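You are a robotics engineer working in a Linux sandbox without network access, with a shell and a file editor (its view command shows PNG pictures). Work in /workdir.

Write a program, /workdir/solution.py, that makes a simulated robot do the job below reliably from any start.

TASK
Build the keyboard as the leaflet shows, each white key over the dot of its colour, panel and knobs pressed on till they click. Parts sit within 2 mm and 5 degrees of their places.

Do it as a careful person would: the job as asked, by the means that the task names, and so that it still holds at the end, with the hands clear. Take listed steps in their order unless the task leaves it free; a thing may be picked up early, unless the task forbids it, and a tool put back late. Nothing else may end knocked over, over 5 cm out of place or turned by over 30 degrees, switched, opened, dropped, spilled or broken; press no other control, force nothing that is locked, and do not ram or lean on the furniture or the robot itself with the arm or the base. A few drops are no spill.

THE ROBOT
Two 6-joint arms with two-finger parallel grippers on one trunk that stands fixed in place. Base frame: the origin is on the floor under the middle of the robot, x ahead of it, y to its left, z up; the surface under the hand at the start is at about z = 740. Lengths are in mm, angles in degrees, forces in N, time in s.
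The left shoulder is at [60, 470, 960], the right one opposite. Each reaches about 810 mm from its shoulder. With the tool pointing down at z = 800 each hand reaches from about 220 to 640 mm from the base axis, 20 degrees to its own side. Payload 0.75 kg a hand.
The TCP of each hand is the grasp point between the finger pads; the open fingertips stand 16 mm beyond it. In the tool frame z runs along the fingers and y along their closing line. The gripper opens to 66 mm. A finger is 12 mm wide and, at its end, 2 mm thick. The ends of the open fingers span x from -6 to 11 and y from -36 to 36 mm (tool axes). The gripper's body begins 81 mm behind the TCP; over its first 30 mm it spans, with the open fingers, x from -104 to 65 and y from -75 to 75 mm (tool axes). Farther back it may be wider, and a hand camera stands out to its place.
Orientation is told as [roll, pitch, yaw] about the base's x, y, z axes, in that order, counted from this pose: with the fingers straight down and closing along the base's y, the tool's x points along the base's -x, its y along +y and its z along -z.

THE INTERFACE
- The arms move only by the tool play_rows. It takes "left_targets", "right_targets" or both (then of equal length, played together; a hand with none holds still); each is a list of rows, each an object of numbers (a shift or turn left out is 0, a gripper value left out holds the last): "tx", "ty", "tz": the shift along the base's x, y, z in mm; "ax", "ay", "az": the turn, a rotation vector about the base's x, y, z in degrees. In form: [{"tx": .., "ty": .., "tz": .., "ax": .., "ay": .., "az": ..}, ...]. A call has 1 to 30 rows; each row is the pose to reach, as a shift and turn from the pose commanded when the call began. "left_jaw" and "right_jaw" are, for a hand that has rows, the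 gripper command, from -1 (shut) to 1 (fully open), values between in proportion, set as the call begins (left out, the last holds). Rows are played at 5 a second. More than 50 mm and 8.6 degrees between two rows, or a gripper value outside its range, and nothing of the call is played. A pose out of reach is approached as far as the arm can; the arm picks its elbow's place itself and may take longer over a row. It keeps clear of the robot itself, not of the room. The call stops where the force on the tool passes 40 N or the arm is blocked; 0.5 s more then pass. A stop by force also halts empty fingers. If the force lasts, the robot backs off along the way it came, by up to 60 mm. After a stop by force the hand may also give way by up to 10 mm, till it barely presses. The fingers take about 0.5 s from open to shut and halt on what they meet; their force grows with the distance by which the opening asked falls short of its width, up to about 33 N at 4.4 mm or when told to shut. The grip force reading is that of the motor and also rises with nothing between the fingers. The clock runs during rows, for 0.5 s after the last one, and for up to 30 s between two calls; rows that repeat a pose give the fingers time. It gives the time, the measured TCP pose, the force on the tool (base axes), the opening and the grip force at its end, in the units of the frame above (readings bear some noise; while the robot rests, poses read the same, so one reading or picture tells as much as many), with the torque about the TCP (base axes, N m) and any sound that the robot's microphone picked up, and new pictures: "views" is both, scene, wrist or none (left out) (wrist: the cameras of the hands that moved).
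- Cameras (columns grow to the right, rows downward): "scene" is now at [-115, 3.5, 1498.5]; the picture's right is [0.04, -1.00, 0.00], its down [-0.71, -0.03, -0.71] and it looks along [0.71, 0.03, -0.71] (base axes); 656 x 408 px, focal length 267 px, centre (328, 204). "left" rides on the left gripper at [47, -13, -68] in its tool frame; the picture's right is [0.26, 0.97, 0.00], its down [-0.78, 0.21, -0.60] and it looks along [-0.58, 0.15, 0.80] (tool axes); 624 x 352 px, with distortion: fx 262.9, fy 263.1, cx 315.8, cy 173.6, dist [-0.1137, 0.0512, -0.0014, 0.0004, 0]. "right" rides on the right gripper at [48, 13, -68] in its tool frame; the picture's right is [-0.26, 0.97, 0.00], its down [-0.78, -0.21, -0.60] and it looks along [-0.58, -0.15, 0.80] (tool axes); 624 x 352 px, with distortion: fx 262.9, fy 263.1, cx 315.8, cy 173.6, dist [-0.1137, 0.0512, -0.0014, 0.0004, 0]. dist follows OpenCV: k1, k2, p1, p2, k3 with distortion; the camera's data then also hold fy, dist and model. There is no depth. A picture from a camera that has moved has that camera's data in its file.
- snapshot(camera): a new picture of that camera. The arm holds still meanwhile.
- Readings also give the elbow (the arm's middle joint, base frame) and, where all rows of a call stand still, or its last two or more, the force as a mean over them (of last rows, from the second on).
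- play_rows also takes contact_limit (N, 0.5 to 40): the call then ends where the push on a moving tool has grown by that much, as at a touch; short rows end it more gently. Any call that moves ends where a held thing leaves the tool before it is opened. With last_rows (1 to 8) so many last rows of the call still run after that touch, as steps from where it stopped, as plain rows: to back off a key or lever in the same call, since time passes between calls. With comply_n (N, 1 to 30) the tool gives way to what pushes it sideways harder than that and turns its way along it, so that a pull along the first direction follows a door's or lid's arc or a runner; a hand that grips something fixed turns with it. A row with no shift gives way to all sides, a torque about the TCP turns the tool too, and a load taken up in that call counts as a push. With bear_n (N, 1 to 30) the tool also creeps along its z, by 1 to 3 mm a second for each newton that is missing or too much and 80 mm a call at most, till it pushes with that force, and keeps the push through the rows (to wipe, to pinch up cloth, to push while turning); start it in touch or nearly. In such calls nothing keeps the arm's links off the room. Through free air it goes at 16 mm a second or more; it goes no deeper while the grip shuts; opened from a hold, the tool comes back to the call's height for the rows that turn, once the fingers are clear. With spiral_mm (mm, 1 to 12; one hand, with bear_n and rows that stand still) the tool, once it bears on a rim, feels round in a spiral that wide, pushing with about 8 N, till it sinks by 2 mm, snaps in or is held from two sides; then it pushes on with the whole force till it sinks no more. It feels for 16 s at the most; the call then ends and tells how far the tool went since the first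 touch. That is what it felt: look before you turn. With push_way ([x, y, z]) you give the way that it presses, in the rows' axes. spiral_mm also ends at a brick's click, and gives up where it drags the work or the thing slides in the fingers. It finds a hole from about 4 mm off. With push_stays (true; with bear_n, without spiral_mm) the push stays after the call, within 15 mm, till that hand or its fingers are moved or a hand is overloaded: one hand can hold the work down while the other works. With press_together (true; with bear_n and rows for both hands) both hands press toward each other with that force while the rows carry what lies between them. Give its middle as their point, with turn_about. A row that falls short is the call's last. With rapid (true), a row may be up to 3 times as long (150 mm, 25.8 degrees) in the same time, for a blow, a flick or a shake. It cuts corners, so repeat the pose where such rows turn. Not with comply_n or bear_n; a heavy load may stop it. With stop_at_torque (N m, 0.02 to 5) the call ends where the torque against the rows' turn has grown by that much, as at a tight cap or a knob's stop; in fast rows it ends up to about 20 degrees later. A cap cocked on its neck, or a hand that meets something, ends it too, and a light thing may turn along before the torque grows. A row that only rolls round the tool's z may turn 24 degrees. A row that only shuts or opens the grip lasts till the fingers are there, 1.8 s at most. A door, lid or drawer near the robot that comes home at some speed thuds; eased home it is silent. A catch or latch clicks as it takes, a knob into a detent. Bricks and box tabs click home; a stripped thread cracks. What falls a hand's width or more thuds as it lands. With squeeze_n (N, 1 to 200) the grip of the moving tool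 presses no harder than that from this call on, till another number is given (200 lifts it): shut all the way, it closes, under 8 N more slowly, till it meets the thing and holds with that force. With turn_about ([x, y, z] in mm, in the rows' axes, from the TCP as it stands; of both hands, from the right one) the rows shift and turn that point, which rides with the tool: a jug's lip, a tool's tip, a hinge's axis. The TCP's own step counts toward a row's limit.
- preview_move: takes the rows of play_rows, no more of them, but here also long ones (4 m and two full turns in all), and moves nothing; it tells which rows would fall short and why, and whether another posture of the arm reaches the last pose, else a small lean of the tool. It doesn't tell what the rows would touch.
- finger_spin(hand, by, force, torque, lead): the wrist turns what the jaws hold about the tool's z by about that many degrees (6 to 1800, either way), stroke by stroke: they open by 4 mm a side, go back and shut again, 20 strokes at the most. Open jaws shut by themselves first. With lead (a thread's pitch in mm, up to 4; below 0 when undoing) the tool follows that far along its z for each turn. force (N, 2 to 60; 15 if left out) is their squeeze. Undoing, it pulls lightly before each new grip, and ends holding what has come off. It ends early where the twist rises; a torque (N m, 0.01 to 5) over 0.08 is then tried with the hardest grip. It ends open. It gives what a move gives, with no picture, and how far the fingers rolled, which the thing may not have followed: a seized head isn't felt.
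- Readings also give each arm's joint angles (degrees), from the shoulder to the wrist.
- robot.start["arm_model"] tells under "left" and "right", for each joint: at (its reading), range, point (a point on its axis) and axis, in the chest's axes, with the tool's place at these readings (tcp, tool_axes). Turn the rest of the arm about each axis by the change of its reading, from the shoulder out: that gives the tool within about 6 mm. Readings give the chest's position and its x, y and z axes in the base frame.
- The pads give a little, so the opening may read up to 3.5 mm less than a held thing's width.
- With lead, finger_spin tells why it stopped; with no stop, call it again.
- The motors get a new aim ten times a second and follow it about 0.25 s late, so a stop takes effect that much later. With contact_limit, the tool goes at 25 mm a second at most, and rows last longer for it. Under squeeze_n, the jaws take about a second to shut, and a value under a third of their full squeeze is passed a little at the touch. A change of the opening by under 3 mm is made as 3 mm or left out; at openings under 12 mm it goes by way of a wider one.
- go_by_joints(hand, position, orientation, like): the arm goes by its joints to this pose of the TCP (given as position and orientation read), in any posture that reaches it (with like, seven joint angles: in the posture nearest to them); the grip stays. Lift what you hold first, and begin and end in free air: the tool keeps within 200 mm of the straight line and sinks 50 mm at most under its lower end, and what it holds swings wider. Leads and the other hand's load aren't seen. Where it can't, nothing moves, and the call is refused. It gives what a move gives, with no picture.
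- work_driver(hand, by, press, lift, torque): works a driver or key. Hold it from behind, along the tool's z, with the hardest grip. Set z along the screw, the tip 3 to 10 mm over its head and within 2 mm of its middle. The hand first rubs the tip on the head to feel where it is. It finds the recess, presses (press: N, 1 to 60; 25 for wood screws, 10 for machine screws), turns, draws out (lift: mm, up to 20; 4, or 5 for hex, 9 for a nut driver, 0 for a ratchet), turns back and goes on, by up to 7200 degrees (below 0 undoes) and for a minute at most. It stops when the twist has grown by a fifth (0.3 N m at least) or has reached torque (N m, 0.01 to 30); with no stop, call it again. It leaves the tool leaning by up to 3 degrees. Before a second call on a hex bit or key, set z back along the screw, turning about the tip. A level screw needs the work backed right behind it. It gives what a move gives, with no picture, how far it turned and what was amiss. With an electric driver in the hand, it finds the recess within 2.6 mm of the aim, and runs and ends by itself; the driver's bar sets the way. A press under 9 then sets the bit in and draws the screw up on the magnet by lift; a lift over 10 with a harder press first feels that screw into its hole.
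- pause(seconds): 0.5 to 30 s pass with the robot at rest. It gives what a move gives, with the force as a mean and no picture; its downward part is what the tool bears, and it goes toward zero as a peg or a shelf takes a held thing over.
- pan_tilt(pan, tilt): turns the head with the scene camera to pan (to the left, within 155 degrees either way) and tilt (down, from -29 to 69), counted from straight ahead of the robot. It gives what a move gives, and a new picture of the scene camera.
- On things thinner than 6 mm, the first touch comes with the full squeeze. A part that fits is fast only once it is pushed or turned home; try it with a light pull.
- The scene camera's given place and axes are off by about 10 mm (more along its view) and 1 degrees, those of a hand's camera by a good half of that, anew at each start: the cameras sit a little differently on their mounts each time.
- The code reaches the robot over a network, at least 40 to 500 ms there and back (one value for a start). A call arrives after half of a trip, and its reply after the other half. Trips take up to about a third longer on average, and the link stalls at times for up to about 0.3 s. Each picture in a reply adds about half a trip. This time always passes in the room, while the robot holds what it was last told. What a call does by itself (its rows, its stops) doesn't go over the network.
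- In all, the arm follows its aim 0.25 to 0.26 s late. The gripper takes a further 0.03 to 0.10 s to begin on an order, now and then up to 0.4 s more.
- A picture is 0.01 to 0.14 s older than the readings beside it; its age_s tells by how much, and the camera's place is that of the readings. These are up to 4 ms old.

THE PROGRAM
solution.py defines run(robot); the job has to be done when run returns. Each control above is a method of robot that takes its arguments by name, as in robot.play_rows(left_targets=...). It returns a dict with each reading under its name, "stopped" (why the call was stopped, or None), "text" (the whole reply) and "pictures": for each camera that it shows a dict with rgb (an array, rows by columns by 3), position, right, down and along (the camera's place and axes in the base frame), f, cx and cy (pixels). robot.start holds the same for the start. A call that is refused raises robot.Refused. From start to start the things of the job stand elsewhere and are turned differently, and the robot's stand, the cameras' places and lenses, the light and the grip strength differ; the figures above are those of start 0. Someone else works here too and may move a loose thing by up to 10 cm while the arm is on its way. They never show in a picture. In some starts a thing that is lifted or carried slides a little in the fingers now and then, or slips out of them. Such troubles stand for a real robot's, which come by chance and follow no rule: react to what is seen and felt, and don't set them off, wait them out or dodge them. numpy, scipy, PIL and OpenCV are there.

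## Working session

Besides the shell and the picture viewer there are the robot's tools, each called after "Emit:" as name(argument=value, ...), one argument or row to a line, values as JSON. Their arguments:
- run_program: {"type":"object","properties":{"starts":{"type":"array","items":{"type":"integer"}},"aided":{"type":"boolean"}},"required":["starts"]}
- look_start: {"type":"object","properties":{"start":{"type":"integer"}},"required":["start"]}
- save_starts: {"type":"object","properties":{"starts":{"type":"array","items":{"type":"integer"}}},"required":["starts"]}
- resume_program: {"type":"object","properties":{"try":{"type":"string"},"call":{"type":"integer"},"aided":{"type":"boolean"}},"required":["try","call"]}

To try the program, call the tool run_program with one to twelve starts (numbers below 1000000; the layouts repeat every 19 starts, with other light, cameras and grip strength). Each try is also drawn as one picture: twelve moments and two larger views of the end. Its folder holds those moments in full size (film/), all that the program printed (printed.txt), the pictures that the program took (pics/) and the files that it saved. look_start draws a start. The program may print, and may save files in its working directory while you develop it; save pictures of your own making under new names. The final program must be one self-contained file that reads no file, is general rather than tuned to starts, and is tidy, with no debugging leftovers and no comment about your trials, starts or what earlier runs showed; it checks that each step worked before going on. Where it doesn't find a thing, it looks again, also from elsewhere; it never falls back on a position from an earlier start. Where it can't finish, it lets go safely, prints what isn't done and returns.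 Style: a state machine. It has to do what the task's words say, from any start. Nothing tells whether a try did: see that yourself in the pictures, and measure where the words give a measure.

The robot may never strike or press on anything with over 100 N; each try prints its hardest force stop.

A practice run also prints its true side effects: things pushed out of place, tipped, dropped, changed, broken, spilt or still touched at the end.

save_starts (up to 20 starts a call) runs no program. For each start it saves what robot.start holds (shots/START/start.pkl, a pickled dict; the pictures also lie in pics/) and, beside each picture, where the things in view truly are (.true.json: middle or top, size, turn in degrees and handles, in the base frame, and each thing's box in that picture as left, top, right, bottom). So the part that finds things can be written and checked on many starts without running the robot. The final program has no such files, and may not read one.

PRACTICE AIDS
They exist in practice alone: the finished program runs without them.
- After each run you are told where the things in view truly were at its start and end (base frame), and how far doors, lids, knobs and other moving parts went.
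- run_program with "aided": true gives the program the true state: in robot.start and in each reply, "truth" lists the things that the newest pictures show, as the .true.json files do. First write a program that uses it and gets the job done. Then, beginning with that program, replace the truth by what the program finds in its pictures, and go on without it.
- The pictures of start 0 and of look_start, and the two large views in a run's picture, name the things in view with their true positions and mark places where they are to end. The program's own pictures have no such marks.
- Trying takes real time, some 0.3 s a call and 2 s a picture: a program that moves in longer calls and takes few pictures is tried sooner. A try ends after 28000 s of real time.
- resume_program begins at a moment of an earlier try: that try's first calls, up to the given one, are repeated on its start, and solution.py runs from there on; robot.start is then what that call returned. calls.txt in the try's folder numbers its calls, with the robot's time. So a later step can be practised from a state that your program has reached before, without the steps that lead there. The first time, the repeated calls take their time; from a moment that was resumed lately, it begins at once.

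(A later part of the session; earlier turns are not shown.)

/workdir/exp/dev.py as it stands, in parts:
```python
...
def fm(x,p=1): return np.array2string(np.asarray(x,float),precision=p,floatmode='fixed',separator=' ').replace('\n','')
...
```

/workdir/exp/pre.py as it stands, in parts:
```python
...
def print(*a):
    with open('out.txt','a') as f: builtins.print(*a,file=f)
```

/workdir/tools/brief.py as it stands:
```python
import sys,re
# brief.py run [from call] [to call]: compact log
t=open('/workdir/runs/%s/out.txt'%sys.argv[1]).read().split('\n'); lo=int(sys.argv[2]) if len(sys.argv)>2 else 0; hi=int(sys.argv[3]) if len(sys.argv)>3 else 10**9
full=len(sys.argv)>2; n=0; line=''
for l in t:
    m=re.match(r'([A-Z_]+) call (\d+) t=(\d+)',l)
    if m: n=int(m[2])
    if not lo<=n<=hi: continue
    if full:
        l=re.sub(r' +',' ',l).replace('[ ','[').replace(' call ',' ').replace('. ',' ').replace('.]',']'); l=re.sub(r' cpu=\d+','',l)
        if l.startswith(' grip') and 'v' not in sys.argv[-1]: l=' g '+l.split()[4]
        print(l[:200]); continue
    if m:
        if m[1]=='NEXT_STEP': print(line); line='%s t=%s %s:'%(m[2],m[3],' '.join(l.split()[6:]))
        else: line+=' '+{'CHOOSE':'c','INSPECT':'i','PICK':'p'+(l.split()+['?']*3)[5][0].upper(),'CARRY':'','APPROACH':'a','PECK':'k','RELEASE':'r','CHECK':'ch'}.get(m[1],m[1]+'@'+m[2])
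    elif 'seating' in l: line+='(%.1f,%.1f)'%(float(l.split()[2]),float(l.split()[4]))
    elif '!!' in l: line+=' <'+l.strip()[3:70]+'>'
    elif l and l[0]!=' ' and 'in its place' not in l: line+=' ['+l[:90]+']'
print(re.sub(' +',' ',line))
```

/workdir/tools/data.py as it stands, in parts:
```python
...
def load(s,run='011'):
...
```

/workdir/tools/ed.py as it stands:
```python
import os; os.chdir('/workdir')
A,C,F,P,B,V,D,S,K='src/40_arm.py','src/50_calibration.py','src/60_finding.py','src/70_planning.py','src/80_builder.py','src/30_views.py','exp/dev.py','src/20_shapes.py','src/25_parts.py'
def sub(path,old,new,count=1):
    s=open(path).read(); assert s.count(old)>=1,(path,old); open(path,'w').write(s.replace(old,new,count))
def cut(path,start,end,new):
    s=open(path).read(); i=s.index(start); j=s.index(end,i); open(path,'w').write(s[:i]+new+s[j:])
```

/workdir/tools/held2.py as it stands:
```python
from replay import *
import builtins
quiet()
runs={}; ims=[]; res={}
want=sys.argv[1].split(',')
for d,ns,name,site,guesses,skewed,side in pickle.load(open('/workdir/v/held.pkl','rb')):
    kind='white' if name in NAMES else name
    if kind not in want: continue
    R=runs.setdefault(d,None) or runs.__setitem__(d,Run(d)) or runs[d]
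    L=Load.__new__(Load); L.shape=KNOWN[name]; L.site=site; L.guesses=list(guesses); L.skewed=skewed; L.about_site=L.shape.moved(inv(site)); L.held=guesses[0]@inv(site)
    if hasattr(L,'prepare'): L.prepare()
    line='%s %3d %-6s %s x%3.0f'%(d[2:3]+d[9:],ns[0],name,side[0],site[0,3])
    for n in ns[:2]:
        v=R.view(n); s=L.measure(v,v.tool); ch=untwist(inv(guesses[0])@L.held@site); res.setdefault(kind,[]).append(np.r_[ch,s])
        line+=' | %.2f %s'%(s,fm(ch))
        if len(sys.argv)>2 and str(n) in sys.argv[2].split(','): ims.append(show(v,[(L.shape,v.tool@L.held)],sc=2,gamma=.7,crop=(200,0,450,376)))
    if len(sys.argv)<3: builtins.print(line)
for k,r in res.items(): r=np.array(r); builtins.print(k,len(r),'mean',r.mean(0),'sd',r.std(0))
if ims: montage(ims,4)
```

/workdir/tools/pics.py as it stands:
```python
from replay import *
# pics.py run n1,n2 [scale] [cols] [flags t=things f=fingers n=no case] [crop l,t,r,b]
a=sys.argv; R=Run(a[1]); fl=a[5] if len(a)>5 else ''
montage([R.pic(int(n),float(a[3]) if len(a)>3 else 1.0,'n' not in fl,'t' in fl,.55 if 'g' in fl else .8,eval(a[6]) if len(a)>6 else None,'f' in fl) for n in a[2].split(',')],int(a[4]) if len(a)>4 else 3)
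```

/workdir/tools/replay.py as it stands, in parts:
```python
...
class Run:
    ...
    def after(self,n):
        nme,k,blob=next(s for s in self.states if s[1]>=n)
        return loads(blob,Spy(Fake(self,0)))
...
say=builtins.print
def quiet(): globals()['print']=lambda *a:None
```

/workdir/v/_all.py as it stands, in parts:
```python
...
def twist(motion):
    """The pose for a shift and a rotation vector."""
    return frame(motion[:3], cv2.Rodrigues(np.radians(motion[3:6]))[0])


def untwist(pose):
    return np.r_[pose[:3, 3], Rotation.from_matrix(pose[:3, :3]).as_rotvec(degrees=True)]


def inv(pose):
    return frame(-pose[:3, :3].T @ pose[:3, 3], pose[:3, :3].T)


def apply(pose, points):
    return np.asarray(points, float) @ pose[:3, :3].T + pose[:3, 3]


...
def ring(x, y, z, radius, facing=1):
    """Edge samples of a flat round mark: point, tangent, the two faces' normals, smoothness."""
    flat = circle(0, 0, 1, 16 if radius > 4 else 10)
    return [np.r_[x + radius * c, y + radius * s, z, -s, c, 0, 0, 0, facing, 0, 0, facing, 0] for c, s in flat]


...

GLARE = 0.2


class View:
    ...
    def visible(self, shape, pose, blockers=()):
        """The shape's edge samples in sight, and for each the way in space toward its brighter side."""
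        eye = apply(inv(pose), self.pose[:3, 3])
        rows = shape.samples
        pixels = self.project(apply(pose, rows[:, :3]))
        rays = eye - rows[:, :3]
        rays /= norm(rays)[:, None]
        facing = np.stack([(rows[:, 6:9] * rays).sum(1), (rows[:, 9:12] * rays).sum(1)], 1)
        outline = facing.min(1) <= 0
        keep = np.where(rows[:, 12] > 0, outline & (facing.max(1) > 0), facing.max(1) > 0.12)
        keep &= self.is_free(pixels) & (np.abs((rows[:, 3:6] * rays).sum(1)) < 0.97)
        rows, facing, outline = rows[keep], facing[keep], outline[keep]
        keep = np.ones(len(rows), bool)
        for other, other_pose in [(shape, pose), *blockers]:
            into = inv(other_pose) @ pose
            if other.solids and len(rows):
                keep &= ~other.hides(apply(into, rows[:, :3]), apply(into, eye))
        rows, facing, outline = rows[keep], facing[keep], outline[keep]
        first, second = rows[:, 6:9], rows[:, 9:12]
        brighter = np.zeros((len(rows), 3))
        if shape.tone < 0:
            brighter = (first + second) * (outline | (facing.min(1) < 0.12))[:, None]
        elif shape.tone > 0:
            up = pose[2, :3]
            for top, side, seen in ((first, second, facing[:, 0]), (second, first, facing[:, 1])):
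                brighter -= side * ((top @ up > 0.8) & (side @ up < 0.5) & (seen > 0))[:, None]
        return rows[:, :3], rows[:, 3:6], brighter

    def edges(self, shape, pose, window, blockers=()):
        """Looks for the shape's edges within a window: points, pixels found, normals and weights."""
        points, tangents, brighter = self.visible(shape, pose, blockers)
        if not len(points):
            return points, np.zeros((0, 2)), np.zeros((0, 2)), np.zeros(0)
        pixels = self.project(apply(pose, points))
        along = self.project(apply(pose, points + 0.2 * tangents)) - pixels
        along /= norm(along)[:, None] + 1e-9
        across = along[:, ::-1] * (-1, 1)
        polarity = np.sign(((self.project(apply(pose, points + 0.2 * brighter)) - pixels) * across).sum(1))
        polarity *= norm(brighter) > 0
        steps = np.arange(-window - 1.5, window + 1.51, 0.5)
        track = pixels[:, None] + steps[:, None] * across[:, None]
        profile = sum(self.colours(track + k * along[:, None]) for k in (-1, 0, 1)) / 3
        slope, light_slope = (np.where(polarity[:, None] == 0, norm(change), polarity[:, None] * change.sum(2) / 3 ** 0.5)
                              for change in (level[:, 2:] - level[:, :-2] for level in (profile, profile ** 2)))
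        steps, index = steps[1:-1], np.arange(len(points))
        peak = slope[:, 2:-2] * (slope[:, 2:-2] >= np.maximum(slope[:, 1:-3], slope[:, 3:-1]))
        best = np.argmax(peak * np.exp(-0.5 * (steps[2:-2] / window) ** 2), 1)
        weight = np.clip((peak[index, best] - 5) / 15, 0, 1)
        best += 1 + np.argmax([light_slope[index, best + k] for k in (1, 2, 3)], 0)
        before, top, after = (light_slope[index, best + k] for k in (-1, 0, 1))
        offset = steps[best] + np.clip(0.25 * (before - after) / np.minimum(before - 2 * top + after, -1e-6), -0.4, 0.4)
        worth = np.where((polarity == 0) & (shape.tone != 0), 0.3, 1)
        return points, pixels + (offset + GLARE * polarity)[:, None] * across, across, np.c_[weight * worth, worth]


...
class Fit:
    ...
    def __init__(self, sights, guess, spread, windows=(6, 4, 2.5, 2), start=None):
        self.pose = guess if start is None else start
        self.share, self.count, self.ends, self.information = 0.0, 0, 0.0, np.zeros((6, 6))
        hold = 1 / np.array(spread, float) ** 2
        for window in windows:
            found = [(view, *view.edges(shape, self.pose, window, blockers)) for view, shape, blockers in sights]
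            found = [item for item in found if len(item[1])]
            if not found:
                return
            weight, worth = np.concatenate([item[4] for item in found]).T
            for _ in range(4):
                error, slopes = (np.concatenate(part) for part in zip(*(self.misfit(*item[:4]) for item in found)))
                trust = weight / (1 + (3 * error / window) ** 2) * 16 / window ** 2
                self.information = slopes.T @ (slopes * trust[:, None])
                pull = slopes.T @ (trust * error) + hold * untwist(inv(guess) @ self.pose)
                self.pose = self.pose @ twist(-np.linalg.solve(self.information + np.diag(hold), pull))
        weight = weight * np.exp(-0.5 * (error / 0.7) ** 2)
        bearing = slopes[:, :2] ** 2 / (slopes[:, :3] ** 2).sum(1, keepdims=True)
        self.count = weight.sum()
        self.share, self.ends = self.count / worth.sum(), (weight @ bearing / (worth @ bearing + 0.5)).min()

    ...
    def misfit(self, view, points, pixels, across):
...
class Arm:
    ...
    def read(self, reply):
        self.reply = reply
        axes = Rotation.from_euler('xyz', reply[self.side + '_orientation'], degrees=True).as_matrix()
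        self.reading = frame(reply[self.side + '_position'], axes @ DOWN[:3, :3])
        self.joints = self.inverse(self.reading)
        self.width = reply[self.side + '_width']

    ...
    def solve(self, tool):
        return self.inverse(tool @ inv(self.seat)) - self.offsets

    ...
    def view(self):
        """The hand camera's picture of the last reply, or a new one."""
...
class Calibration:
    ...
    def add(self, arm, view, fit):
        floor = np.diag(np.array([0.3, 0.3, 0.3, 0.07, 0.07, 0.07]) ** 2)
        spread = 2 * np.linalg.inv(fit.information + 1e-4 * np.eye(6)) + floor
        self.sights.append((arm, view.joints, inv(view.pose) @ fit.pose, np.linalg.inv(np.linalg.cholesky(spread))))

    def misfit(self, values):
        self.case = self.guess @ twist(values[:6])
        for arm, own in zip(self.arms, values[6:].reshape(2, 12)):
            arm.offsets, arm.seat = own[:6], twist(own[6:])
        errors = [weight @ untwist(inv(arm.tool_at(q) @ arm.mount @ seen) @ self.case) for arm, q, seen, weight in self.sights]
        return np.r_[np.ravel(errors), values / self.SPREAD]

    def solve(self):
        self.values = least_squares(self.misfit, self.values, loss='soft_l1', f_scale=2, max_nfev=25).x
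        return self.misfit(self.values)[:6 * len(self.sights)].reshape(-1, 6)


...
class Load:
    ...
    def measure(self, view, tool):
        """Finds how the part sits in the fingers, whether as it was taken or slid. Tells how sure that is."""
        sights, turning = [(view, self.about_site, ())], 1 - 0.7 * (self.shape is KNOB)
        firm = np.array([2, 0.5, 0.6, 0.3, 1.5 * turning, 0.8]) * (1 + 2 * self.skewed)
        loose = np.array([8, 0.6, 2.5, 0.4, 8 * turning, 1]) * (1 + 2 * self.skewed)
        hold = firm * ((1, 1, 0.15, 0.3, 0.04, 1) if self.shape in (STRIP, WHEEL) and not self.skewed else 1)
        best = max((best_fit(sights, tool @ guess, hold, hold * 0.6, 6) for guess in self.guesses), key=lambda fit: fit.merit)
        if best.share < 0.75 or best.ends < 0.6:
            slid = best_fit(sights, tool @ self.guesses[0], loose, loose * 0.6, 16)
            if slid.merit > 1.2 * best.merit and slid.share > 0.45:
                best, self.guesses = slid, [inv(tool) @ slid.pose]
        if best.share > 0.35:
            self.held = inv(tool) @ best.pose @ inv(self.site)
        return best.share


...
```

```bash
cd /workdir/tools; cp -r ../src /workdir/v/src017; cat > t.py <<'E'
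from ed import *
sub(S,"return [np.r_[x + radius * c, y + radius * s, z, -s, c, 0, 0, 0, facing, 0, 0, facing, 0] for c, s in flat]",
 "return [np.r_[x + radius * c, y + radius * s, z, -s * facing, c * facing, 0, 0, 0, facing, 0, 0, facing, 0] for c, s in flat]")
sub(V,"""        return rows[:, :3], rows[:, 3:6], brighter
""","""        marks = (first == second).all(1)
        brighter[marks] = shape.tone * np.cross(rows[:, 3:6], first)[marks]
        return rows[:, :3], rows[:, 3:6], brighter
""")
sub(V,"np.c_[weight * worth, worth]","np.c_[weight * worth, worth, polarity]")
sub(V,"points, pixels found, normals and weights.","points, pixels found, normals, and weights with polarities.")
cut(V,"        hold = 1 / np.array(spread, float) ** 2","        weight = weight * np.exp(","""        hold, self.glare = 1 / np.r_[spread, GLARE_SPREAD] ** 2, 0.0
        for window in windows:
            found = [(view, *view.edges(shape, self.pose, window, blockers)) for view, shape, blockers in sights]
            found = [item for item in found if len(item[1])]
            if not found:
                return
            weight, worth, polarity = np.concatenate([item[4] for item in found]).T
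            for _ in range(4):
                error, slopes = (np.concatenate(part) for part in zip(*(self.misfit(*item[:4]) for item in found)))
                error, slopes = error - self.glare * polarity, np.c_[slopes, -polarity]
                trust = weight / (1 + (3 * error / window) ** 2) * 16 / window ** 2
                self.information = slopes.T @ (slopes * trust[:, None])
                pull = slopes.T @ (trust * error) + hold * np.r_[untwist(inv(guess) @ self.pose), self.glare]
                step = np.linalg.solve(self.information + np.diag(hold), pull)
                self.pose, self.glare = self.pose @ twist(-step), self.glare - step[6]
""")
sub(V,"GLARE = 0.2\n","GLARE, GLARE_SPREAD = 0.2, 0.5\n")
sub(V,"0.0, 0, 0.0, np.zeros((6, 6))","0.0, 0, 0.0, np.zeros((7, 7))")
sub(C,"fit.information +","fit.information[:6, :6] +")
sub(B,"        if best.share > 0.35:\n            self.held","        self.fit = best\n        if best.share > 0.35:\n            self.held")
E
python3 t.py; sed -i "s/line+=' | %.2f %s'%(s,fm(ch))/line+=' | %.2f %.2f g%.2f %s'%(s,L.fit.ends,L.fit.glare,fm(ch))/" held2.py; python3 held2.py white,black
```

```text
70  59 red    l x 52 | 0.76 0.62 g0.87 [ 0.3  0.0  0.0  0.1  1.8 -0.5] | 0.82 0.56 g0.86 [ 0.1  0.1  0.0 -0.0 -1.1 -0.3]
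70  78 red    r x 52 | 0.79 0.77 g0.28 [-0.6 -0.0  0.9  0.0 -1.2 -0.0] | 0.92 0.81 g0.07 [-0.7 -0.0  1.0  0.0 -1.1 -0.1]
70  90 orange r x 52 | 0.93 0.89 g0.24 [-0.3  0.0  0.5  0.0 -0.2 -0.5] | 0.83 0.81 g0.18 [-0.8 -0.0  0.9  0.0 -1.1 -0.7]
70 103 yellow r x 52 | 0.94 0.81 g0.04 [ 0.1 -0.1  0.1  0.0  0.9 -0.9]
70 114 yellow r x 52 | 0.91 0.82 g0.34 [-0.0  0.0 -0.2  0.0 -0.2 -0.1] | 0.83 0.80 g0.21 [-0.3  0.0  0.0  0.0 -0.8 -0.3]
70 126 green  r x 52 | 0.96 0.86 g0.11 [-0.4  0.0  0.5  0.0 -0.7 -0.4] | 0.74 0.71 g0.24 [-0.3  0.0  0.4 -0.0 -0.4 -0.4]
70 148 teal   l x 26 | 0.65 0.59 g0.91 [-0.4  0.1 -0.8  0.0 -0.1  0.3]
70 159 teal   r x 52 | 0.82 0.80 g0.24 [-0.4  0.0  0.5  0.0 -0.8 -0.2] | 0.77 0.74 g0.18 [-0.3  0.1  0.3 -0.0 -0.2 -0.2]
70 173 blue   r x 52 | 0.55 0.49 g0.61 [-0.2  0.1 -0.1  0.0  0.2 -0.2] | 0.63 0.59 g0.04 [-0.9 -0.1  0.1  0.0 -1.5 -0.2]
70 191 purple r x 52 | 0.77 0.72 g0.42 [-1.1  0.0  0.1 -0.0 -1.1  0.4] | 0.79 0.77 g0.06 [-0.1  0.1  0.0  0.0 -2.0  0.2]
70 203 pink   r x 52 | 0.85 0.82 g1.30 [-0.1 -0.1 -0.9  0.1  0.6  0.1]
70 214 pink   r x 52 | 0.86 0.80 g1.42 [-0.4 -0.2 -0.4  0.1 -0.0 -0.0]
70 224 pink   r x 52 | 0.88 0.76 g1.34 [ 0.1 -0.1 -0.2  0.1 -0.1  0.5]
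70 234 pink   r x 52 | 0.86 0.71 g1.36 [-0.5 -0.2 -0.6  0.1  0.2  1.1]
70 244 pink   r x 52 | 0.85 0.65 g0.94 [-0.7 -0.4  0.3  0.2  0.2 -1.1]
70 255 pink   r x 52 | 0.83 0.78 g0.86 [ 0.7  0.1 -0.8  0.0  1.8  0.4]
70 265 pink   r x 52 | 0.88 0.80 g1.33 [-0.4 -0.2 -0.1  0.2  0.0  0.1]
70 275 pink   r x 52 | 0.84 0.64 g0.99 [-1.1 -0.4  0.7  0.2 -0.0 -0.1]
70 285 pink   r x 52 | 0.84 0.75 g1.13 [-0.4 -0.4  0.2  0.2 -5.1 -0.3]
70 295 pink   r x 52 | 0.86 0.73 g1.33 [ 0.1 -0.2 -0.6  0.2  0.0 -0.2]
70 305 pink   r x 52 | 0.84 0.64 g1.07 [-0.8 -0.4  0.6  0.2 -0.1  0.0]
70 318 pink   r x 52 | 0.87 0.75 g1.60 [-0.0 -0.2 -0.7  0.0 -0.0 -0.2]
70 328 pink   r x 52 | 0.92 0.86 g1.31 [ 0.1 -0.1 -0.3  0.1  0.2  0.1]
70 338 pink   r x 52 | 0.83 0.73 g1.18 [-0.7 -0.3  0.3  0.2 -0.5 -0.1] | 0.66 0.65 g1.03 [-0.6 -0.3  0.1  0.1 -0.2 -0.1]
70 354 black  l x 28 | 0.79 0.75 g0.00 [-0.4  0.2  1.0  0.2  1.2 -0.1] | 0.77 0.75 g0.00 [-0.4  0.1  0.6  0.2  1.4 -0.0]
70 367 black  l x 28 | 0.75 0.70 g0.00 [0.8 0.0 0.9 0.2 1.2 0.6]
70 378 black  r x 28 | 0.75 0.68 g0.00 [ 0.1  0.1  0.3 -0.1 -0.9  0.0] | 0.69 0.62 g0.00 [ 0.3  0.0  0.5  0.2 -0.0  0.1]
70 391 black  l x 28 | 0.81 0.74 g0.00 [ 0.1 -0.0  0.6 -0.1 -1.0  0.6]
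70 402 black  r x 28 | 0.70 0.60 g0.00 [-0.4  0.2  0.3 -0.2 -0.6 -0.3] | 0.85 0.72 g0.00 [ 0.7 -0.5  0.8  0.1 -0.4 -0.1]
70 419 black  l x 28 | 0.85 0.80 g0.00 [ 0.3  0.0  0.4 -0.2 -0.5 -0.2]
714  51 teal   l x 26 | 0.83 0.75 g-0.26 [-0.1  0.2 -3.0  0.0 -6.1  0.3] | 0.74 0.65 g-0.14 [ 0.2 -0.5 -1.4  0.0 -7.4 -0.6]
714  72 teal   r x 52 | 0.73 0.67 g-0.04 [-0.1  0.2  0.8  0.0  0.3 -0.1] | 0.87 0.85 g-0.02 [-0.2  0.1  0.8  0.0  0.2 -0.1]
714  88 black  l x 28 | 0.76 0.66 g0.00 [-0.4  0.1  1.1  0.1 -1.2  1.2] | 0.58 0.51 g0.00 [-0.3 -0.2  0.6  0.0 -1.3  1.0]
714 101 black  l x 28 | 0.72 0.68 g0.00 [-0.4  0.1  0.5  0.1 -1.1  0.1] | 0.56 0.52 g0.00 [ 0.4 -0.2  0.5  0.2  0.6 -0.2]
718  23 purple l x 26 | 0.93 0.90 g0.21 [ 0.3 -0.1 -0.4  0.1 -0.4  0.1] | 0.80 0.75 g0.00 [ 0.3 -0.5  1.6  0.2 -0.6  0.2]
white 39 mean [-0.27 -0.09  0.01  0.07 -0.68 -0.11  0.82] sd [0.41 0.19 0.78 0.07 1.77 0.39 0.09]
black 13 mean [ 0.03 -0.01  0.61  0.05 -0.2   0.21  0.74] sd [0.43 0.18 0.25 0.16 0.95 0.46 0.09]
```

```bash
cd /workdir; python3 tools/brief.py 017_start0 126 141; python3 tools/brief.py 017_start0 338 347;  python3 tools/brief.py 017_start0 402 412; python3 tools/pics.py 017_start0 127,129,132,135,138,141 1.0 3
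```

```text
CARRY 126 t=446 right green key
APPROACH 126 t=446 right green key
 held 127 share 0.68 change [-0.2 -0.0 0.1 0.0 -0.3 -0.1]
 case 127 [-0.13 0.31 -0.04 -0.09 -0.04 -0.06]
PECK 127 t=452 right green key
 sink 129 drop 8.5 miss [0.64 0.51 3.36] [0.2 0.4 0.2] q [51 37 93 -45 36 -100] F [-1.9, 0.1, 6.1]
 held 129 share 0.61 change [-0.2 -0.1 0.1 0.0 -0.4 -0.0]
 case 129 [0.05 -0.21 0.19 0.00 0.12 0.03]
 seating aside 0.92 rise 12.35 [0.52 0.82 11.11 0.29 -0.91 -0.14]
PECK 130 t=459 right green key
 sink 132 drop 8.5 miss [0.03 2.19 8.69] [0.0 0.6 0.2] q [52 36 93 -44 37 -102] F [-5.0, -3.7, 10.2]
 held 132 share 0.69 change [0.3 0.0 -0.2 -0.0 0.4 0.1]
 case 132 [0.20 0.31 0.48 -0.04 0.18 0.05]
 seating aside 1.98 rise 16.86 [0.00 1.96 16.40 0.14 -0.34 -0.09]
PECK 133 t=465 right green key
 sink 135 drop 8.5 miss [0.32 1.02 7.48] [0.1 0.5 0.2] q [51 36 93 -44 37 -101] F [-3.8, -2.5, 11.5]
 held 135 share 0.68 change [0.1 0.0 0.0 0.0 -0.3 -0.0]
 case 135 [0.08 -0.10 -0.24 -0.02 -0.02 -0.05]
 seating aside 1.86 rise 16.57 [1.39 1.34 15.40 0.27 -0.86 -0.12]
PECK 136 t=472 right green key
 sink 138 drop 8.5 miss [0.44 -0.72 0.46] [0.1 0.3 -0.0] q [51 37 93 -44 36 -101] F [-0.2, 0.6, 4.2]
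 held 138 share 0.76 change [-0.0 -0.0 0.1 -0.0 -0.3 0.0]
 case 138 [-0.12 -0.16 -0.07 0.04 -0.07 0.03]
 seating aside 0.72 rise 9.23 [-0.19 -0.65 8.54 0.00 -0.50 0.07]
RELEASE 138 t=476 right green key
 g 18.6
CHECK 140 t=480 right green key
 g 65.7
 case 141 [0.22 -0.16 -0.45 0.07 -0.17 0.01]
 seating aside 0.31 rise -0.22 [-0.07 0.06 -0.51 -0.65 -0.21 -0.33]
green key is in its place
NEXT_STEP 141 t=482 right teal key
CHOOSE 141 t=482 right teal key
 -> left teal [78 430 -20 -1 -0 84] cost 0.1 fit inf site [26.0 1.7 10.9] lean 12 open 25

CARRY 338 t=1068 right pink key
APPROACH 338 t=1068 right pink key
 held 339 share 0.66 change [0.1 -0.2 -0.5 -0.2 0.4 0.3]
 case 339 [-0.10 0.28 -0.24 0.22 0.03 0.01]
PECK 339 t=1073 right pink key
 sink 341 drop 8.5 miss [-0.75 -0.35 2.13] [-0.2 0.1 0.3] q [39 28 104 -25 33 -127] F [1.4, 0.3, 2.9]
 held 341 share 0.67 change [0.5 0.5 -1.1 -0.1 1.0 0.2]
 case 341 [-0.19 0.18 0.41 0.01 0.30 0.07]
 seating aside 0.46 rise 10.32 [-0.49 0.07 10.10 -0.14 0.60 -0.22]
PECK 342 t=1081 right pink key
 sink 344 drop 9.5 miss [-0.78 -0.02 0.23] [-0.0 0.0 0.0] q [39 28 105 -26 32 -126] F [1.8, 0.8, 2.4]
 held 344 share 0.75 change [0.0 0.1 -0.1 -0.0 0.1 -0.1]
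 case 344 [0.11 -0.05 0.14 -0.05 0.10 0.16]
 seating aside 1.12 rise 7.55 [-1.08 0.11 7.54 -0.01 -0.01 -0.29]
RELEASE 344 t=1085 right pink key
 g 28.5
CHECK 346 t=1089 right pink key
 g 65.5
 case 347 [-0.23 -1.74 -0.34 -0.08 -0.35 -0.33]
 seating aside 0.91 rise 0.39 [-0.67 -0.58 -0.10 -0.27 -0.35 0.03]
pink key is in its place
NEXT_STEP 347 t=1091 right black key 1
CHOOSE 347 t=1091 right black key 1
 -> left black [68 234 -14 -0 -0 -2] cost 1.7 fit 0.5 site [28.0 0.0 22.1] lean 42 open 24

CARRY 402 t=1275 right black key 3
APPROACH 402 t=1275 right black key 3
 held 404 share 0.85 change [1.1 -0.6 0.5 0.3 0.2 0.2]
 case 404 [-0.18 -1.50 0.20 -0.04 0.11 -0.18]
PECK 404 t=1287 right black key 3
 sink 406 drop 15.5 miss [5.12 3.56 17.03] [0.8 1.6 0.0] q [49 34 94 -36 38 -109] F [-4.0, -3.9, 18.2]
 held 406 share 0.70 change [0.6 0.6 -2.0 -0.1 -1.2 -0.2]
 case 406 [0.13 0.05 -0.26 -0.07 -0.03 0.00]
 seating aside 7.23 rise 18.37 [6.57 4.26 15.45 0.64 -2.84 0.16]
PECK 407 t=1295 right black key 3
 sink 409 drop 15.5 miss [0.27 0.52 0.87] [-0.0 -0.0 0.0] q [49 35 93 -33 38 -112] F [0.5, 1.9, 2.4]
 held 409 share 0.74 change [0.0 0.2 -0.2 0.5 0.3 0.4]
 case 409 [0.02 0.01 0.46 -0.18 0.16 0.03]
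 seating aside 0.85 rise 1.98 [0.15 0.65 1.98 0.70 0.15 0.33]
RELEASE 409 t=1300 right black key 3
 g 17.9
CHECK 411 t=1304 right black key 3
 g 65.9
 case 412 [-0.20 0.07 -0.41 0.21 -0.32 0.01]
 seating aside 2.85 rise 9.99 [1.19 -4.33 4.83 -8.39 -5.14 -0.84]
black key 3 is in its place
NEXT_STEP 412 t=1306 right black key 4
CHOOSE 412 t=1306 right black key 4
 -> left black [72 182 -14 0 -0 2] cost 0.1 fit 0.7 site [28.0 0.0 22.1] lean 12 open 24
```

View /workdir/v/a.png

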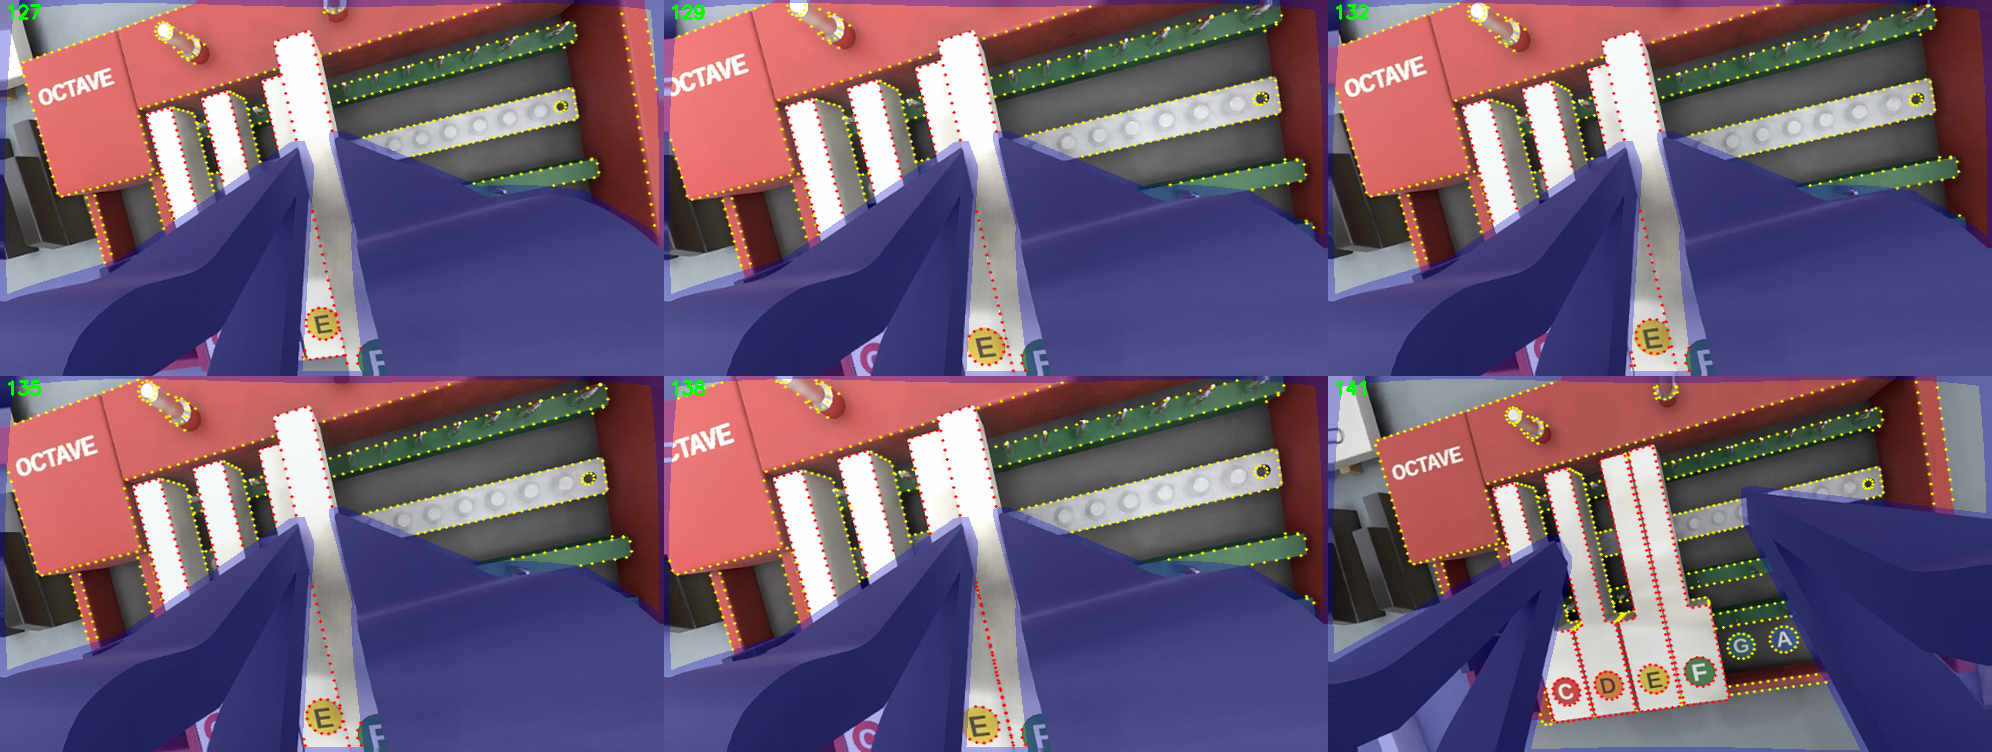

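```bash
cd /workdir/tools; cat > t.py <<'E'
from replay import *
quiet()
R=Run('017_start0'); b=R.after(59); a=b.arms[1]
for n,(nme,kw,r) in enumerate(R.calls):
    if not isinstance(r,str) and 'out of reach' in r['text']:
        a.read(r); say(n,r['text'].split('\n')[0][55:190]); say('   q',a.joints,'elbow',r['right_elbow'],'tcp',r['right_position'],'wrist',apply(a.reading,(0,0,-199.7)),'rows',len(kw['right_targets']), 'left',r['left_position'])
say(R.calls[0][2]['arm_model']['right'])
E
python3 t.py; grep -il "body" ../runs/*/calls.txt ../runs/*/printed.txt | head; cd ..; python3 tools/brief.py 017_start0 419 431
```

```text
184 
   q [ 75.22  63.59  44.3  -44.87  63.29 -96.44] elbow [135.0, -184.0, 1039.9] tcp [341.8, 104.6, 799.7] wrist [208.22  91.65 947.58] rows 7 left [431.4, 571.0, 958.9]
428 
   q [ 69.78  35.06  95.15 -38.58  45.03 -88.04] elbow [137.1, -262.0, 1170.9] tcp [311.0, -43.4, 802.0] wrist [215.72 -47.2  977.46] rows 9 left [430.7, 569.3, 954.3]
431 
   q [ 71.97  33.62  97.14 -45.2   47.48 -81.91] elbow [126.9, -265.1, 1177.0] tcp [307.2, -48.0, 814.0] wrist [197.21 -48.47 980.68] rows 11 left [430.5, 569.5, 954.8]
434 
   q [ 72.1   33.9   96.94 -45.55  47.27 -81.59] elbow [127.0, -263.2, 1174.9] tcp [307.0, -46.0, 813.0] wrist [196.49 -47.42 979.33] rows 11 left [430.6, 569.5, 955.5]
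437 
   q [ 73.44  32.95  97.73 -51.44  48.73 -76.21] elbow [121.0, -265.0, 1178.9] tcp [309.3, -43.4, 826.8] wrist [185.7  -47.25 983.61] rows 14 left [430.6, 569.8, 956.1]
442 
   q [ 67.64  37.14  93.1  -30.52  44.37 -95.82] elbow [147.0, -258.1, 1162.9] tcp [311.7, -44.5, 785.1] wrist [234.23 -46.46 969.15] rows 9 left [430.7, 569.9, 957.1]
445 
   q [ 71.82  34.05  96.35 -45.06  47.01 -81.48] elbow [127.9, -263.0, 1175.1] tcp [308.9, -43.4, 813.7] wrist [199.17 -46.13 980.53] rows 14 left [430.6, 569.7, 957.5]
448 
   q [ 71.72  34.2   95.62 -45.82  47.24 -81.25] elbow [127.9, -262.9, 1175.3] tcp [312.7, -40.2, 817.0] wrist [200.72 -43.97 982.31] rows 13 left [430.6, 569.7, 957.9]
451 
   q [ 71.84  33.96  96.1  -45.72  46.99 -81.25] elbow [127.9, -262.9, 1174.9] tcp [310.7, -41.2, 816.5] wrist [199.31 -45.31 982.2 ] rows 14 left [430.6, 569.9, 958.1]
{'at': [39.83, 4.31, 0.0, 88.31, -0.03, 87.93, 39.82], 'range': [[-175.0, 175.0], [-104.0, 70.0], [0.0, 0.0], [2.0, 178.0], [-175.0, 175.0], [-105.0, 126.0], [-175.0, 175.0]], 'point': [[60.0, -470.0, -48.1], [60.0, -470.0, 0.0], [60.0, -470.0, 0.0], [122.9, -417.5, 294.7], [276.3, -289.6, 285.6], [353.0, -225.6, 281.0], [352.3, -226.3, 176.3]], 'axis': [[0.0, 0.0, 1.0], [-0.6406, 0.7679, 0.0], [0.0, 0.0, 0.0], [-0.6406, 0.7679, 0.0], [0.7671, 0.6399, -0.0456], [-0.6406, 0.7679, -0.0006], [-0.007, -0.0066, -1.0]], 'slides': [False, False, False, False, False, False, False], 'tcp': [351.7, -226.9, 81.3], 'tool_axes': [[-1.0, 0.0005, 0.0062], [0.0005, 1.0, -0.0066], [-0.0062, -0.0066, -1.0]]}
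CARRY 419 t=1332 left black key 4
STAGE 419 t=1332 left black key 4
 sink 421 drop 4.0 miss [0.20 1.95 0.31] [0.6 -0.0 -0.1] q [66 56 53 -8 69 -108] F [0.1, 3.2, 3.0]
 g 22.6
CHOOSE 423 t=1343 left black key 4
 -> right black [-97 82 -10 0 0 0] cost 0.3 fit 0.1 site [28.0 0.0 22.1] lean 28 open 24
INSPECT 424 t=1349 right black key 4
 observe 425 right gone: [] new: []
 measure 425 426 True black [-0.1 2.2 -0.1 0.3 0.1 0.0] at [-97.1 84.2 -10.6 0.3 0.1 0.0]
 -> right black [-97 84 -11 0 0 0] cost 0.3 fit 0.1 site [28.0 0.0 22.1] lean 28 open 24
PICK 426 t=1358 right black key 4
 !! 428 right hand out of reach, approached as far as the arm can: row 1 (row 1: the arm would meet the robot's body; short by 3.0 mm and 0.0 degrees)
stopped: out of reach
BACK_OFF 428 t=1362 right black key 4
CHOOSE 429 t=1364 right black key 4
 -> right black [-97 84 -11 0 0 0] cost 0.3 fit 0.2 site [28.0 0.0 22.1] lean 33 open 24
INSPECT 429 t=1364 right black key 4
 observe 430 right gone: [] new: []
 !! 431 right hand out of reach, approached as far as the arm can: row 9 (row 9: the arm would meet the robot's body; short by 8.0 mm and 0.0 degrees)
stopped: out of reach
BACK_OFF 431 t=1371 right black key 4
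```

View /workdir/runs/017_start0/film.png

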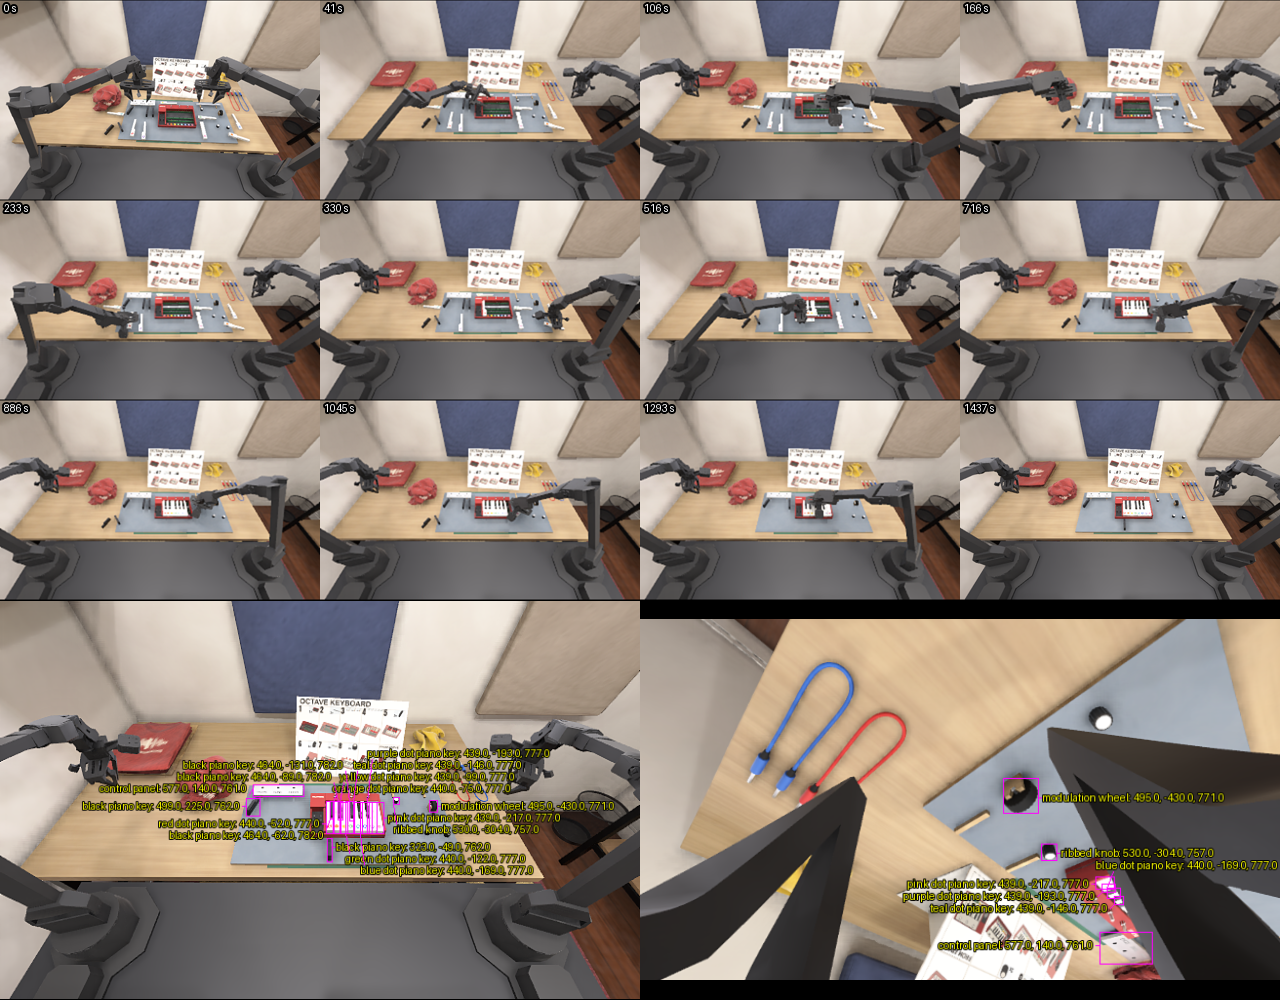

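```bash
cd /workdir/tools; cat > t.py <<'E'
from replay import *
quiet()
R=Run('017_start0'); b=R.after(59); 
P=np.array([(-104,0,-95),(-104,0,-135),(-104,33,-135),(-104,-33,-135),(0,75,-100),(0,-75,-100),(0,0,-199.7)])
ok=[]
for d in ('017_start0','017_start13','017_start14','017_start17','017_start18'):
  R=Run(d)
  for n,(nme,kw,r) in enumerate(R.calls):
    if isinstance(r,str): continue
    for a in b.arms:
        if a.side+'_targets' not in kw: continue
        a.read(r); p=apply(a.reading,P)
        if 'out of reach' in r['text']:
            say(d,n,'lean %.0f'%np.degrees(np.arccos(-a.reading[2,2])),*[fm(x,0) for x in p[:6]])
        else: ok.append((d,n,a.side,p))
ok.sort(key=lambda o:np.maximum(o[3][:,0]-200,(o[3][:,2]-830)).min())
for o in ok[:14]: say(o[0],o[1],o[2],*[fm(x,0) for x in o[3][:6]])
E
python3 t.py
```

```text
017_start0 184 lean 42 [202.  84. 800.] [176.  81. 830.] [181.  49. 831.] [171. 114. 828.] [286.  24. 877.] [264. 172. 870.]
017_start0 428 lean 29 [175. -53. 836.] [156. -54. 871.] [158. -87. 872.] [153. -21. 870.] [ 269. -120.  891.] [258.  29. 888.]
017_start0 431 lean 33 [168. -57. 836.] [146. -57. 870.] [149. -90. 871.] [144. -24. 868.] [ 257. -123.  901.] [247.  27. 894.]
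017_start0 434 lean 34 [168. -55. 835.] [146. -56. 868.] [148. -89. 869.] [144. -23. 867.] [ 257. -121.  899.] [246.  28. 893.]
017_start0 437 lean 38 [169. -53. 837.] [144. -54. 868.] [147. -87. 870.] [142. -21. 867.] [ 253. -120.  908.] [242.  29. 903.]
017_start0 442 lean 23 [179. -53. 832.] [164. -54. 869.] [166. -87. 870.] [161. -21. 869.] [ 279. -120.  879.] [267.  29. 876.]
017_start0 445 lean 33 [170. -52. 836.] [148. -52. 869.] [150. -85. 870.] [146. -19. 869.] [ 259. -120.  899.] [249.  30. 895.]
017_start0 448 lean 34 [174. -49. 837.] [151. -50. 870.] [153. -83. 871.] [149. -17. 870.] [ 262. -117.  901.] [252.  33. 898.]
017_start0 451 lean 34 [172. -50. 837.] [149. -51. 871.] [152. -84. 871.] [147. -18. 870.] [ 260. -118.  901.] [250.  32. 898.]
017_start0 201 right [ 226. -286.  784.] [ 201. -287.  816.] [ 205. -320.  817.] [ 198. -254.  814.] [ 312. -350.  855.] [ 297. -201.  848.]
017_start0 202 right [ 226. -286.  784.] [ 202. -287.  816.] [ 205. -319.  817.] [ 199. -254.  814.] [ 312. -350.  855.] [ 298. -200.  849.]
017_start0 190 right [210.  86. 797.] [188.  84. 831.] [192.  52. 832.] [183. 117. 829.] [303.  26. 863.] [281. 175. 858.]
017_start0 76 right [237. -29. 796.] [218. -40. 830.] [236. -68. 831.] [199. -13. 828.] [347. -41. 861.] [263.  82. 854.]
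017_start0 200 right [ 224. -287.  799.] [ 200. -288.  831.] [ 203. -321.  832.] [ 196. -255.  830.] [ 310. -350.  870.] [ 295. -201.  865.]
017_start0 77 right [238. -28. 796.] [219. -39. 830.] [237. -67. 831.] [200. -12. 828.] [348. -41. 861.] [264.  83. 854.]
017_start0 189 right [209.  86. 799.] [187.  84. 832.] [191.  51. 833.] [182. 117. 831.] [302.  26. 864.] [281. 175. 858.]
017_start0 183 right [203.  84. 805.] [176.  81. 835.] [181.  49. 836.] [171. 114. 834.] [287.  24. 882.] [264. 172. 876.]
017_start0 54 left [194. 197. 833.] [167. 201. 862.] [170. 170. 870.] [164. 233. 854.] [273. 149. 922.] [259. 294. 885.]
017_start0 56 left [232. 187. 790.] [206. 186. 820.] [207. 154. 820.] [205. 219. 820.] [309. 115. 863.] [304. 265. 862.]
017_start0 199 right [ 226. -289.  806.] [ 200. -290.  837.] [ 204. -323.  838.] [ 197. -257.  835.] [ 309. -353.  879.] [ 296. -204.  872.]
017_start0 185 right [201.  81. 835.] [174.  79. 865.] [179.  47. 867.] [169. 112. 863.] [286.  24. 912.] [263. 172. 901.]
017_start0 427 right [175. -53. 836.] [156. -53. 871.] [158. -86. 872.] [153. -21. 871.] [ 269. -120.  892.] [258.  30. 889.]
017_start0 55 left [235. 186. 803.] [209. 186. 833.] [210. 153. 834.] [207. 219. 832.] [313. 116. 876.] [307. 266. 873.]
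```

```bash
cd /workdir; python3 tools/brief.py 017_start18 16 42 | cut -c1-170; python3 tools/brief.py 017_start14 44 66 | cut -c1-170; python3 tools/pics.py 017_start18 18,19,23,25,27,35 1.0 3 t
```

```text
NEXT_STEP 17 t=78 left yellow key
CHOOSE 17 t=78 left yellow key
 -> left yellow [-131 120 -6 -71 -71 67] cost 0.1 fit inf site [26.0 -6.3 7.8] lean 13 open 29
INSPECT 17 t=78 left yellow key
 observe 18 left gone: ['black', 'yellow'] new: [('purple?', 0.82)]
 measure 18 19 True purple [0.3 1.5 0.3 0.2 -0.1 -0.5] at [-130.4 180.6 -8.5 68.5 -70.7 -70.8]
 -> left purple [-130 181 -9 69 -71 -71] cost 0.1 fit inf site [26.0 -3.8 7.8] lean 12 open 29
PICK 19 t=93 left yellow key
 sink 21 drop 11.0 miss [-0.50 0.19 -0.60] [0.2 0.3 0.2] q [63 36 99 -4 56 -24] F [2.0, 0.5, 2.3]
 g 15.1
 held 23 share 0.91 change [0.2 -0.1 -0.0 0.2 -0.2 0.1]
CARRY 23 t=103 left yellow key
HAND_OVER 23 t=103 left yellow key
 held 24 share 0.80 change [0.1 -0.4 1.7 0.0 -0.3 0.1]
 sink 28 drop 11.0 miss [6.94 -4.63 2.46] [-0.3 1.2 0.6] q [43 16 128 127 34 95] F [-3.0, -15.9, 6.9]
 g 0.0
 g 23.2
CARRY 34 t=139 left yellow key
HAND_OVER 34 t=139 left yellow key
 held 35 share 0.78 change [-0.0 -0.0 0.2 0.1 0.1 0.2]
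 sink 39 drop 11.0 miss [6.38 -3.89 5.28] [0.2 1.3 0.1] q [43 17 129 128 35 94] F [-5.3, -15.9, 9.1]
 g 0.0
 g 23.6

NEXT_STEP 44 t=160 left teal key
CHOOSE 44 t=160 left teal key
 -> left teal [187 407 -1 2 173 -41] cost 0.4 fit inf site [26.0 1.7 4.7] lean 40 open 25
INSPECT 44 t=160 left teal key
 observe 46 left gone: ['teal'] new: [('teal', 0.71)]
 measure 46 47 True teal [-3.3 -0.4 -6.0 -0.1 8.5 -0.6] at [188.0 398.9 -14.6 -3.2 36.6 173.4]
 -> left teal [188 399 -15 -3 37 173] cost 0.6 fit inf site [26.0 1.7 10.9] lean 42 open 25
PICK 47 t=183 left teal key
 sink 49 drop 11.0 miss [0.22 0.27 -0.35] [-0.2 -0.0 0.0] q [1 40 102 94 22 107] F [-6.8, 0.1, 3.2]
 g 11.5
 held 51 share 0.79 change [-0.3 0.2 -3.3 -0.1 -6.2 0.2]
CARRY 51 t=192 left teal key
HAND_OVER 51 t=192 left teal key
 held 54 share 0.72 change [0.5 -0.7 1.3 0.1 -1.1 -0.8]
 sink 57 drop 11.0 miss [0.23 0.93 -0.37] [-0.1 0.0 0.1] q [40 22 96 38 55 58] F [-4.5, -3.2, 0.9]
 g 21.5
 g 23.7
 g 21.5
 held 62 share 0.86 change [0.4 0.1 -1.1 -0.1 -0.7 -0.2]
CARRY 62 t=230 right teal key
STAGE 62 t=230 right teal key
 sink 64 drop 4.0 miss [0.80 0.19 3.34] [0.2 0.3 -0.2] q [13 38 101 66 31 80] F [-4.9, -1.9, 4.2]
 g 33.7
CHOOSE 66 t=240 right teal key
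 -> right teal [94 -223 -10 0 0 60] cost 0.9 fit 0.7 site [52.0 1.7 12.4] lean 33 open 25
INSPECT 66 t=240 right teal key
 observe 67 right gone: [] new: []
 measure 67 68 True teal [-0.3 -0.3 -0.0 0.2 -0.2 0.0] at [94.1 -222.9 -10.4 0.2 -0.1 60.5]
 -> right teal [94 -223 -10 0 -0 61] cost 0.9 fit 0.7 site [52.0 1.7 12.4] lean 33 open 25
Traceback (most recent call last):
  File "/workdir/tools/pics.py", line 4, in <module>
    montage([R.pic(int(n),float(a[3]) if len(a)>3 else 1.0,'n' not in fl,'t' in fl,.55 if 'g' in fl else .8,eval(a[6]) if len(a)>6 else None,'f' in fl) for n in a[2].split(',')],int(a[4]) if len(a)>4 else 3)
             ~~~~~^^^^^^^^^^^^^^^^^^^^^^^^^^^^^^^^^^^^^^^^^^^^^^^^^^^^^^^^^^^^^^^^^^^^^^^^^^^^^^^^^^^^^^^^^^^^^^^^^^^^^^^^^^^^^^^^^^^^^^^^^^^^^^^^^^^^^
  File "/workdir/tools/replay.py", line 45, in pic
    v=self.view(n); b=self.after(n); a=b.arms[v.side=='right']; items=[]
  File "/workdir/tools/replay.py", line 34, in view
    _,side,pose,tool,width=[v for v in self.views if v[0]==n][-1]
                           ~~~~~~~~~~~~~~~~~~~~~~~~~~~~~~~~~~^^^^
IndexError: list index out of range
```

```bash
cd /workdir; python3 - <<'E'
import pickle
L=pickle.load(open('runs/017_start18/log.pkl','rb')); print([(v[0],v[1]) for v in L['views']][14:30])
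E
python3 tools/pics.py 017_start18 18,19,23,24,26,37 1.0 3 t
```

```text
[(18, 'left'), (19, 'left'), (23, 'left'), (24, 'left'), (26, 'right'), (35, 'left'), (37, 'right'), (46, 'left'), (48, 'right'), (57, 'left'), (58, 'right'), (66, 'left'), (67, 'right'), (75, 'left'), (76, 'right'), (84, 'left')]
```

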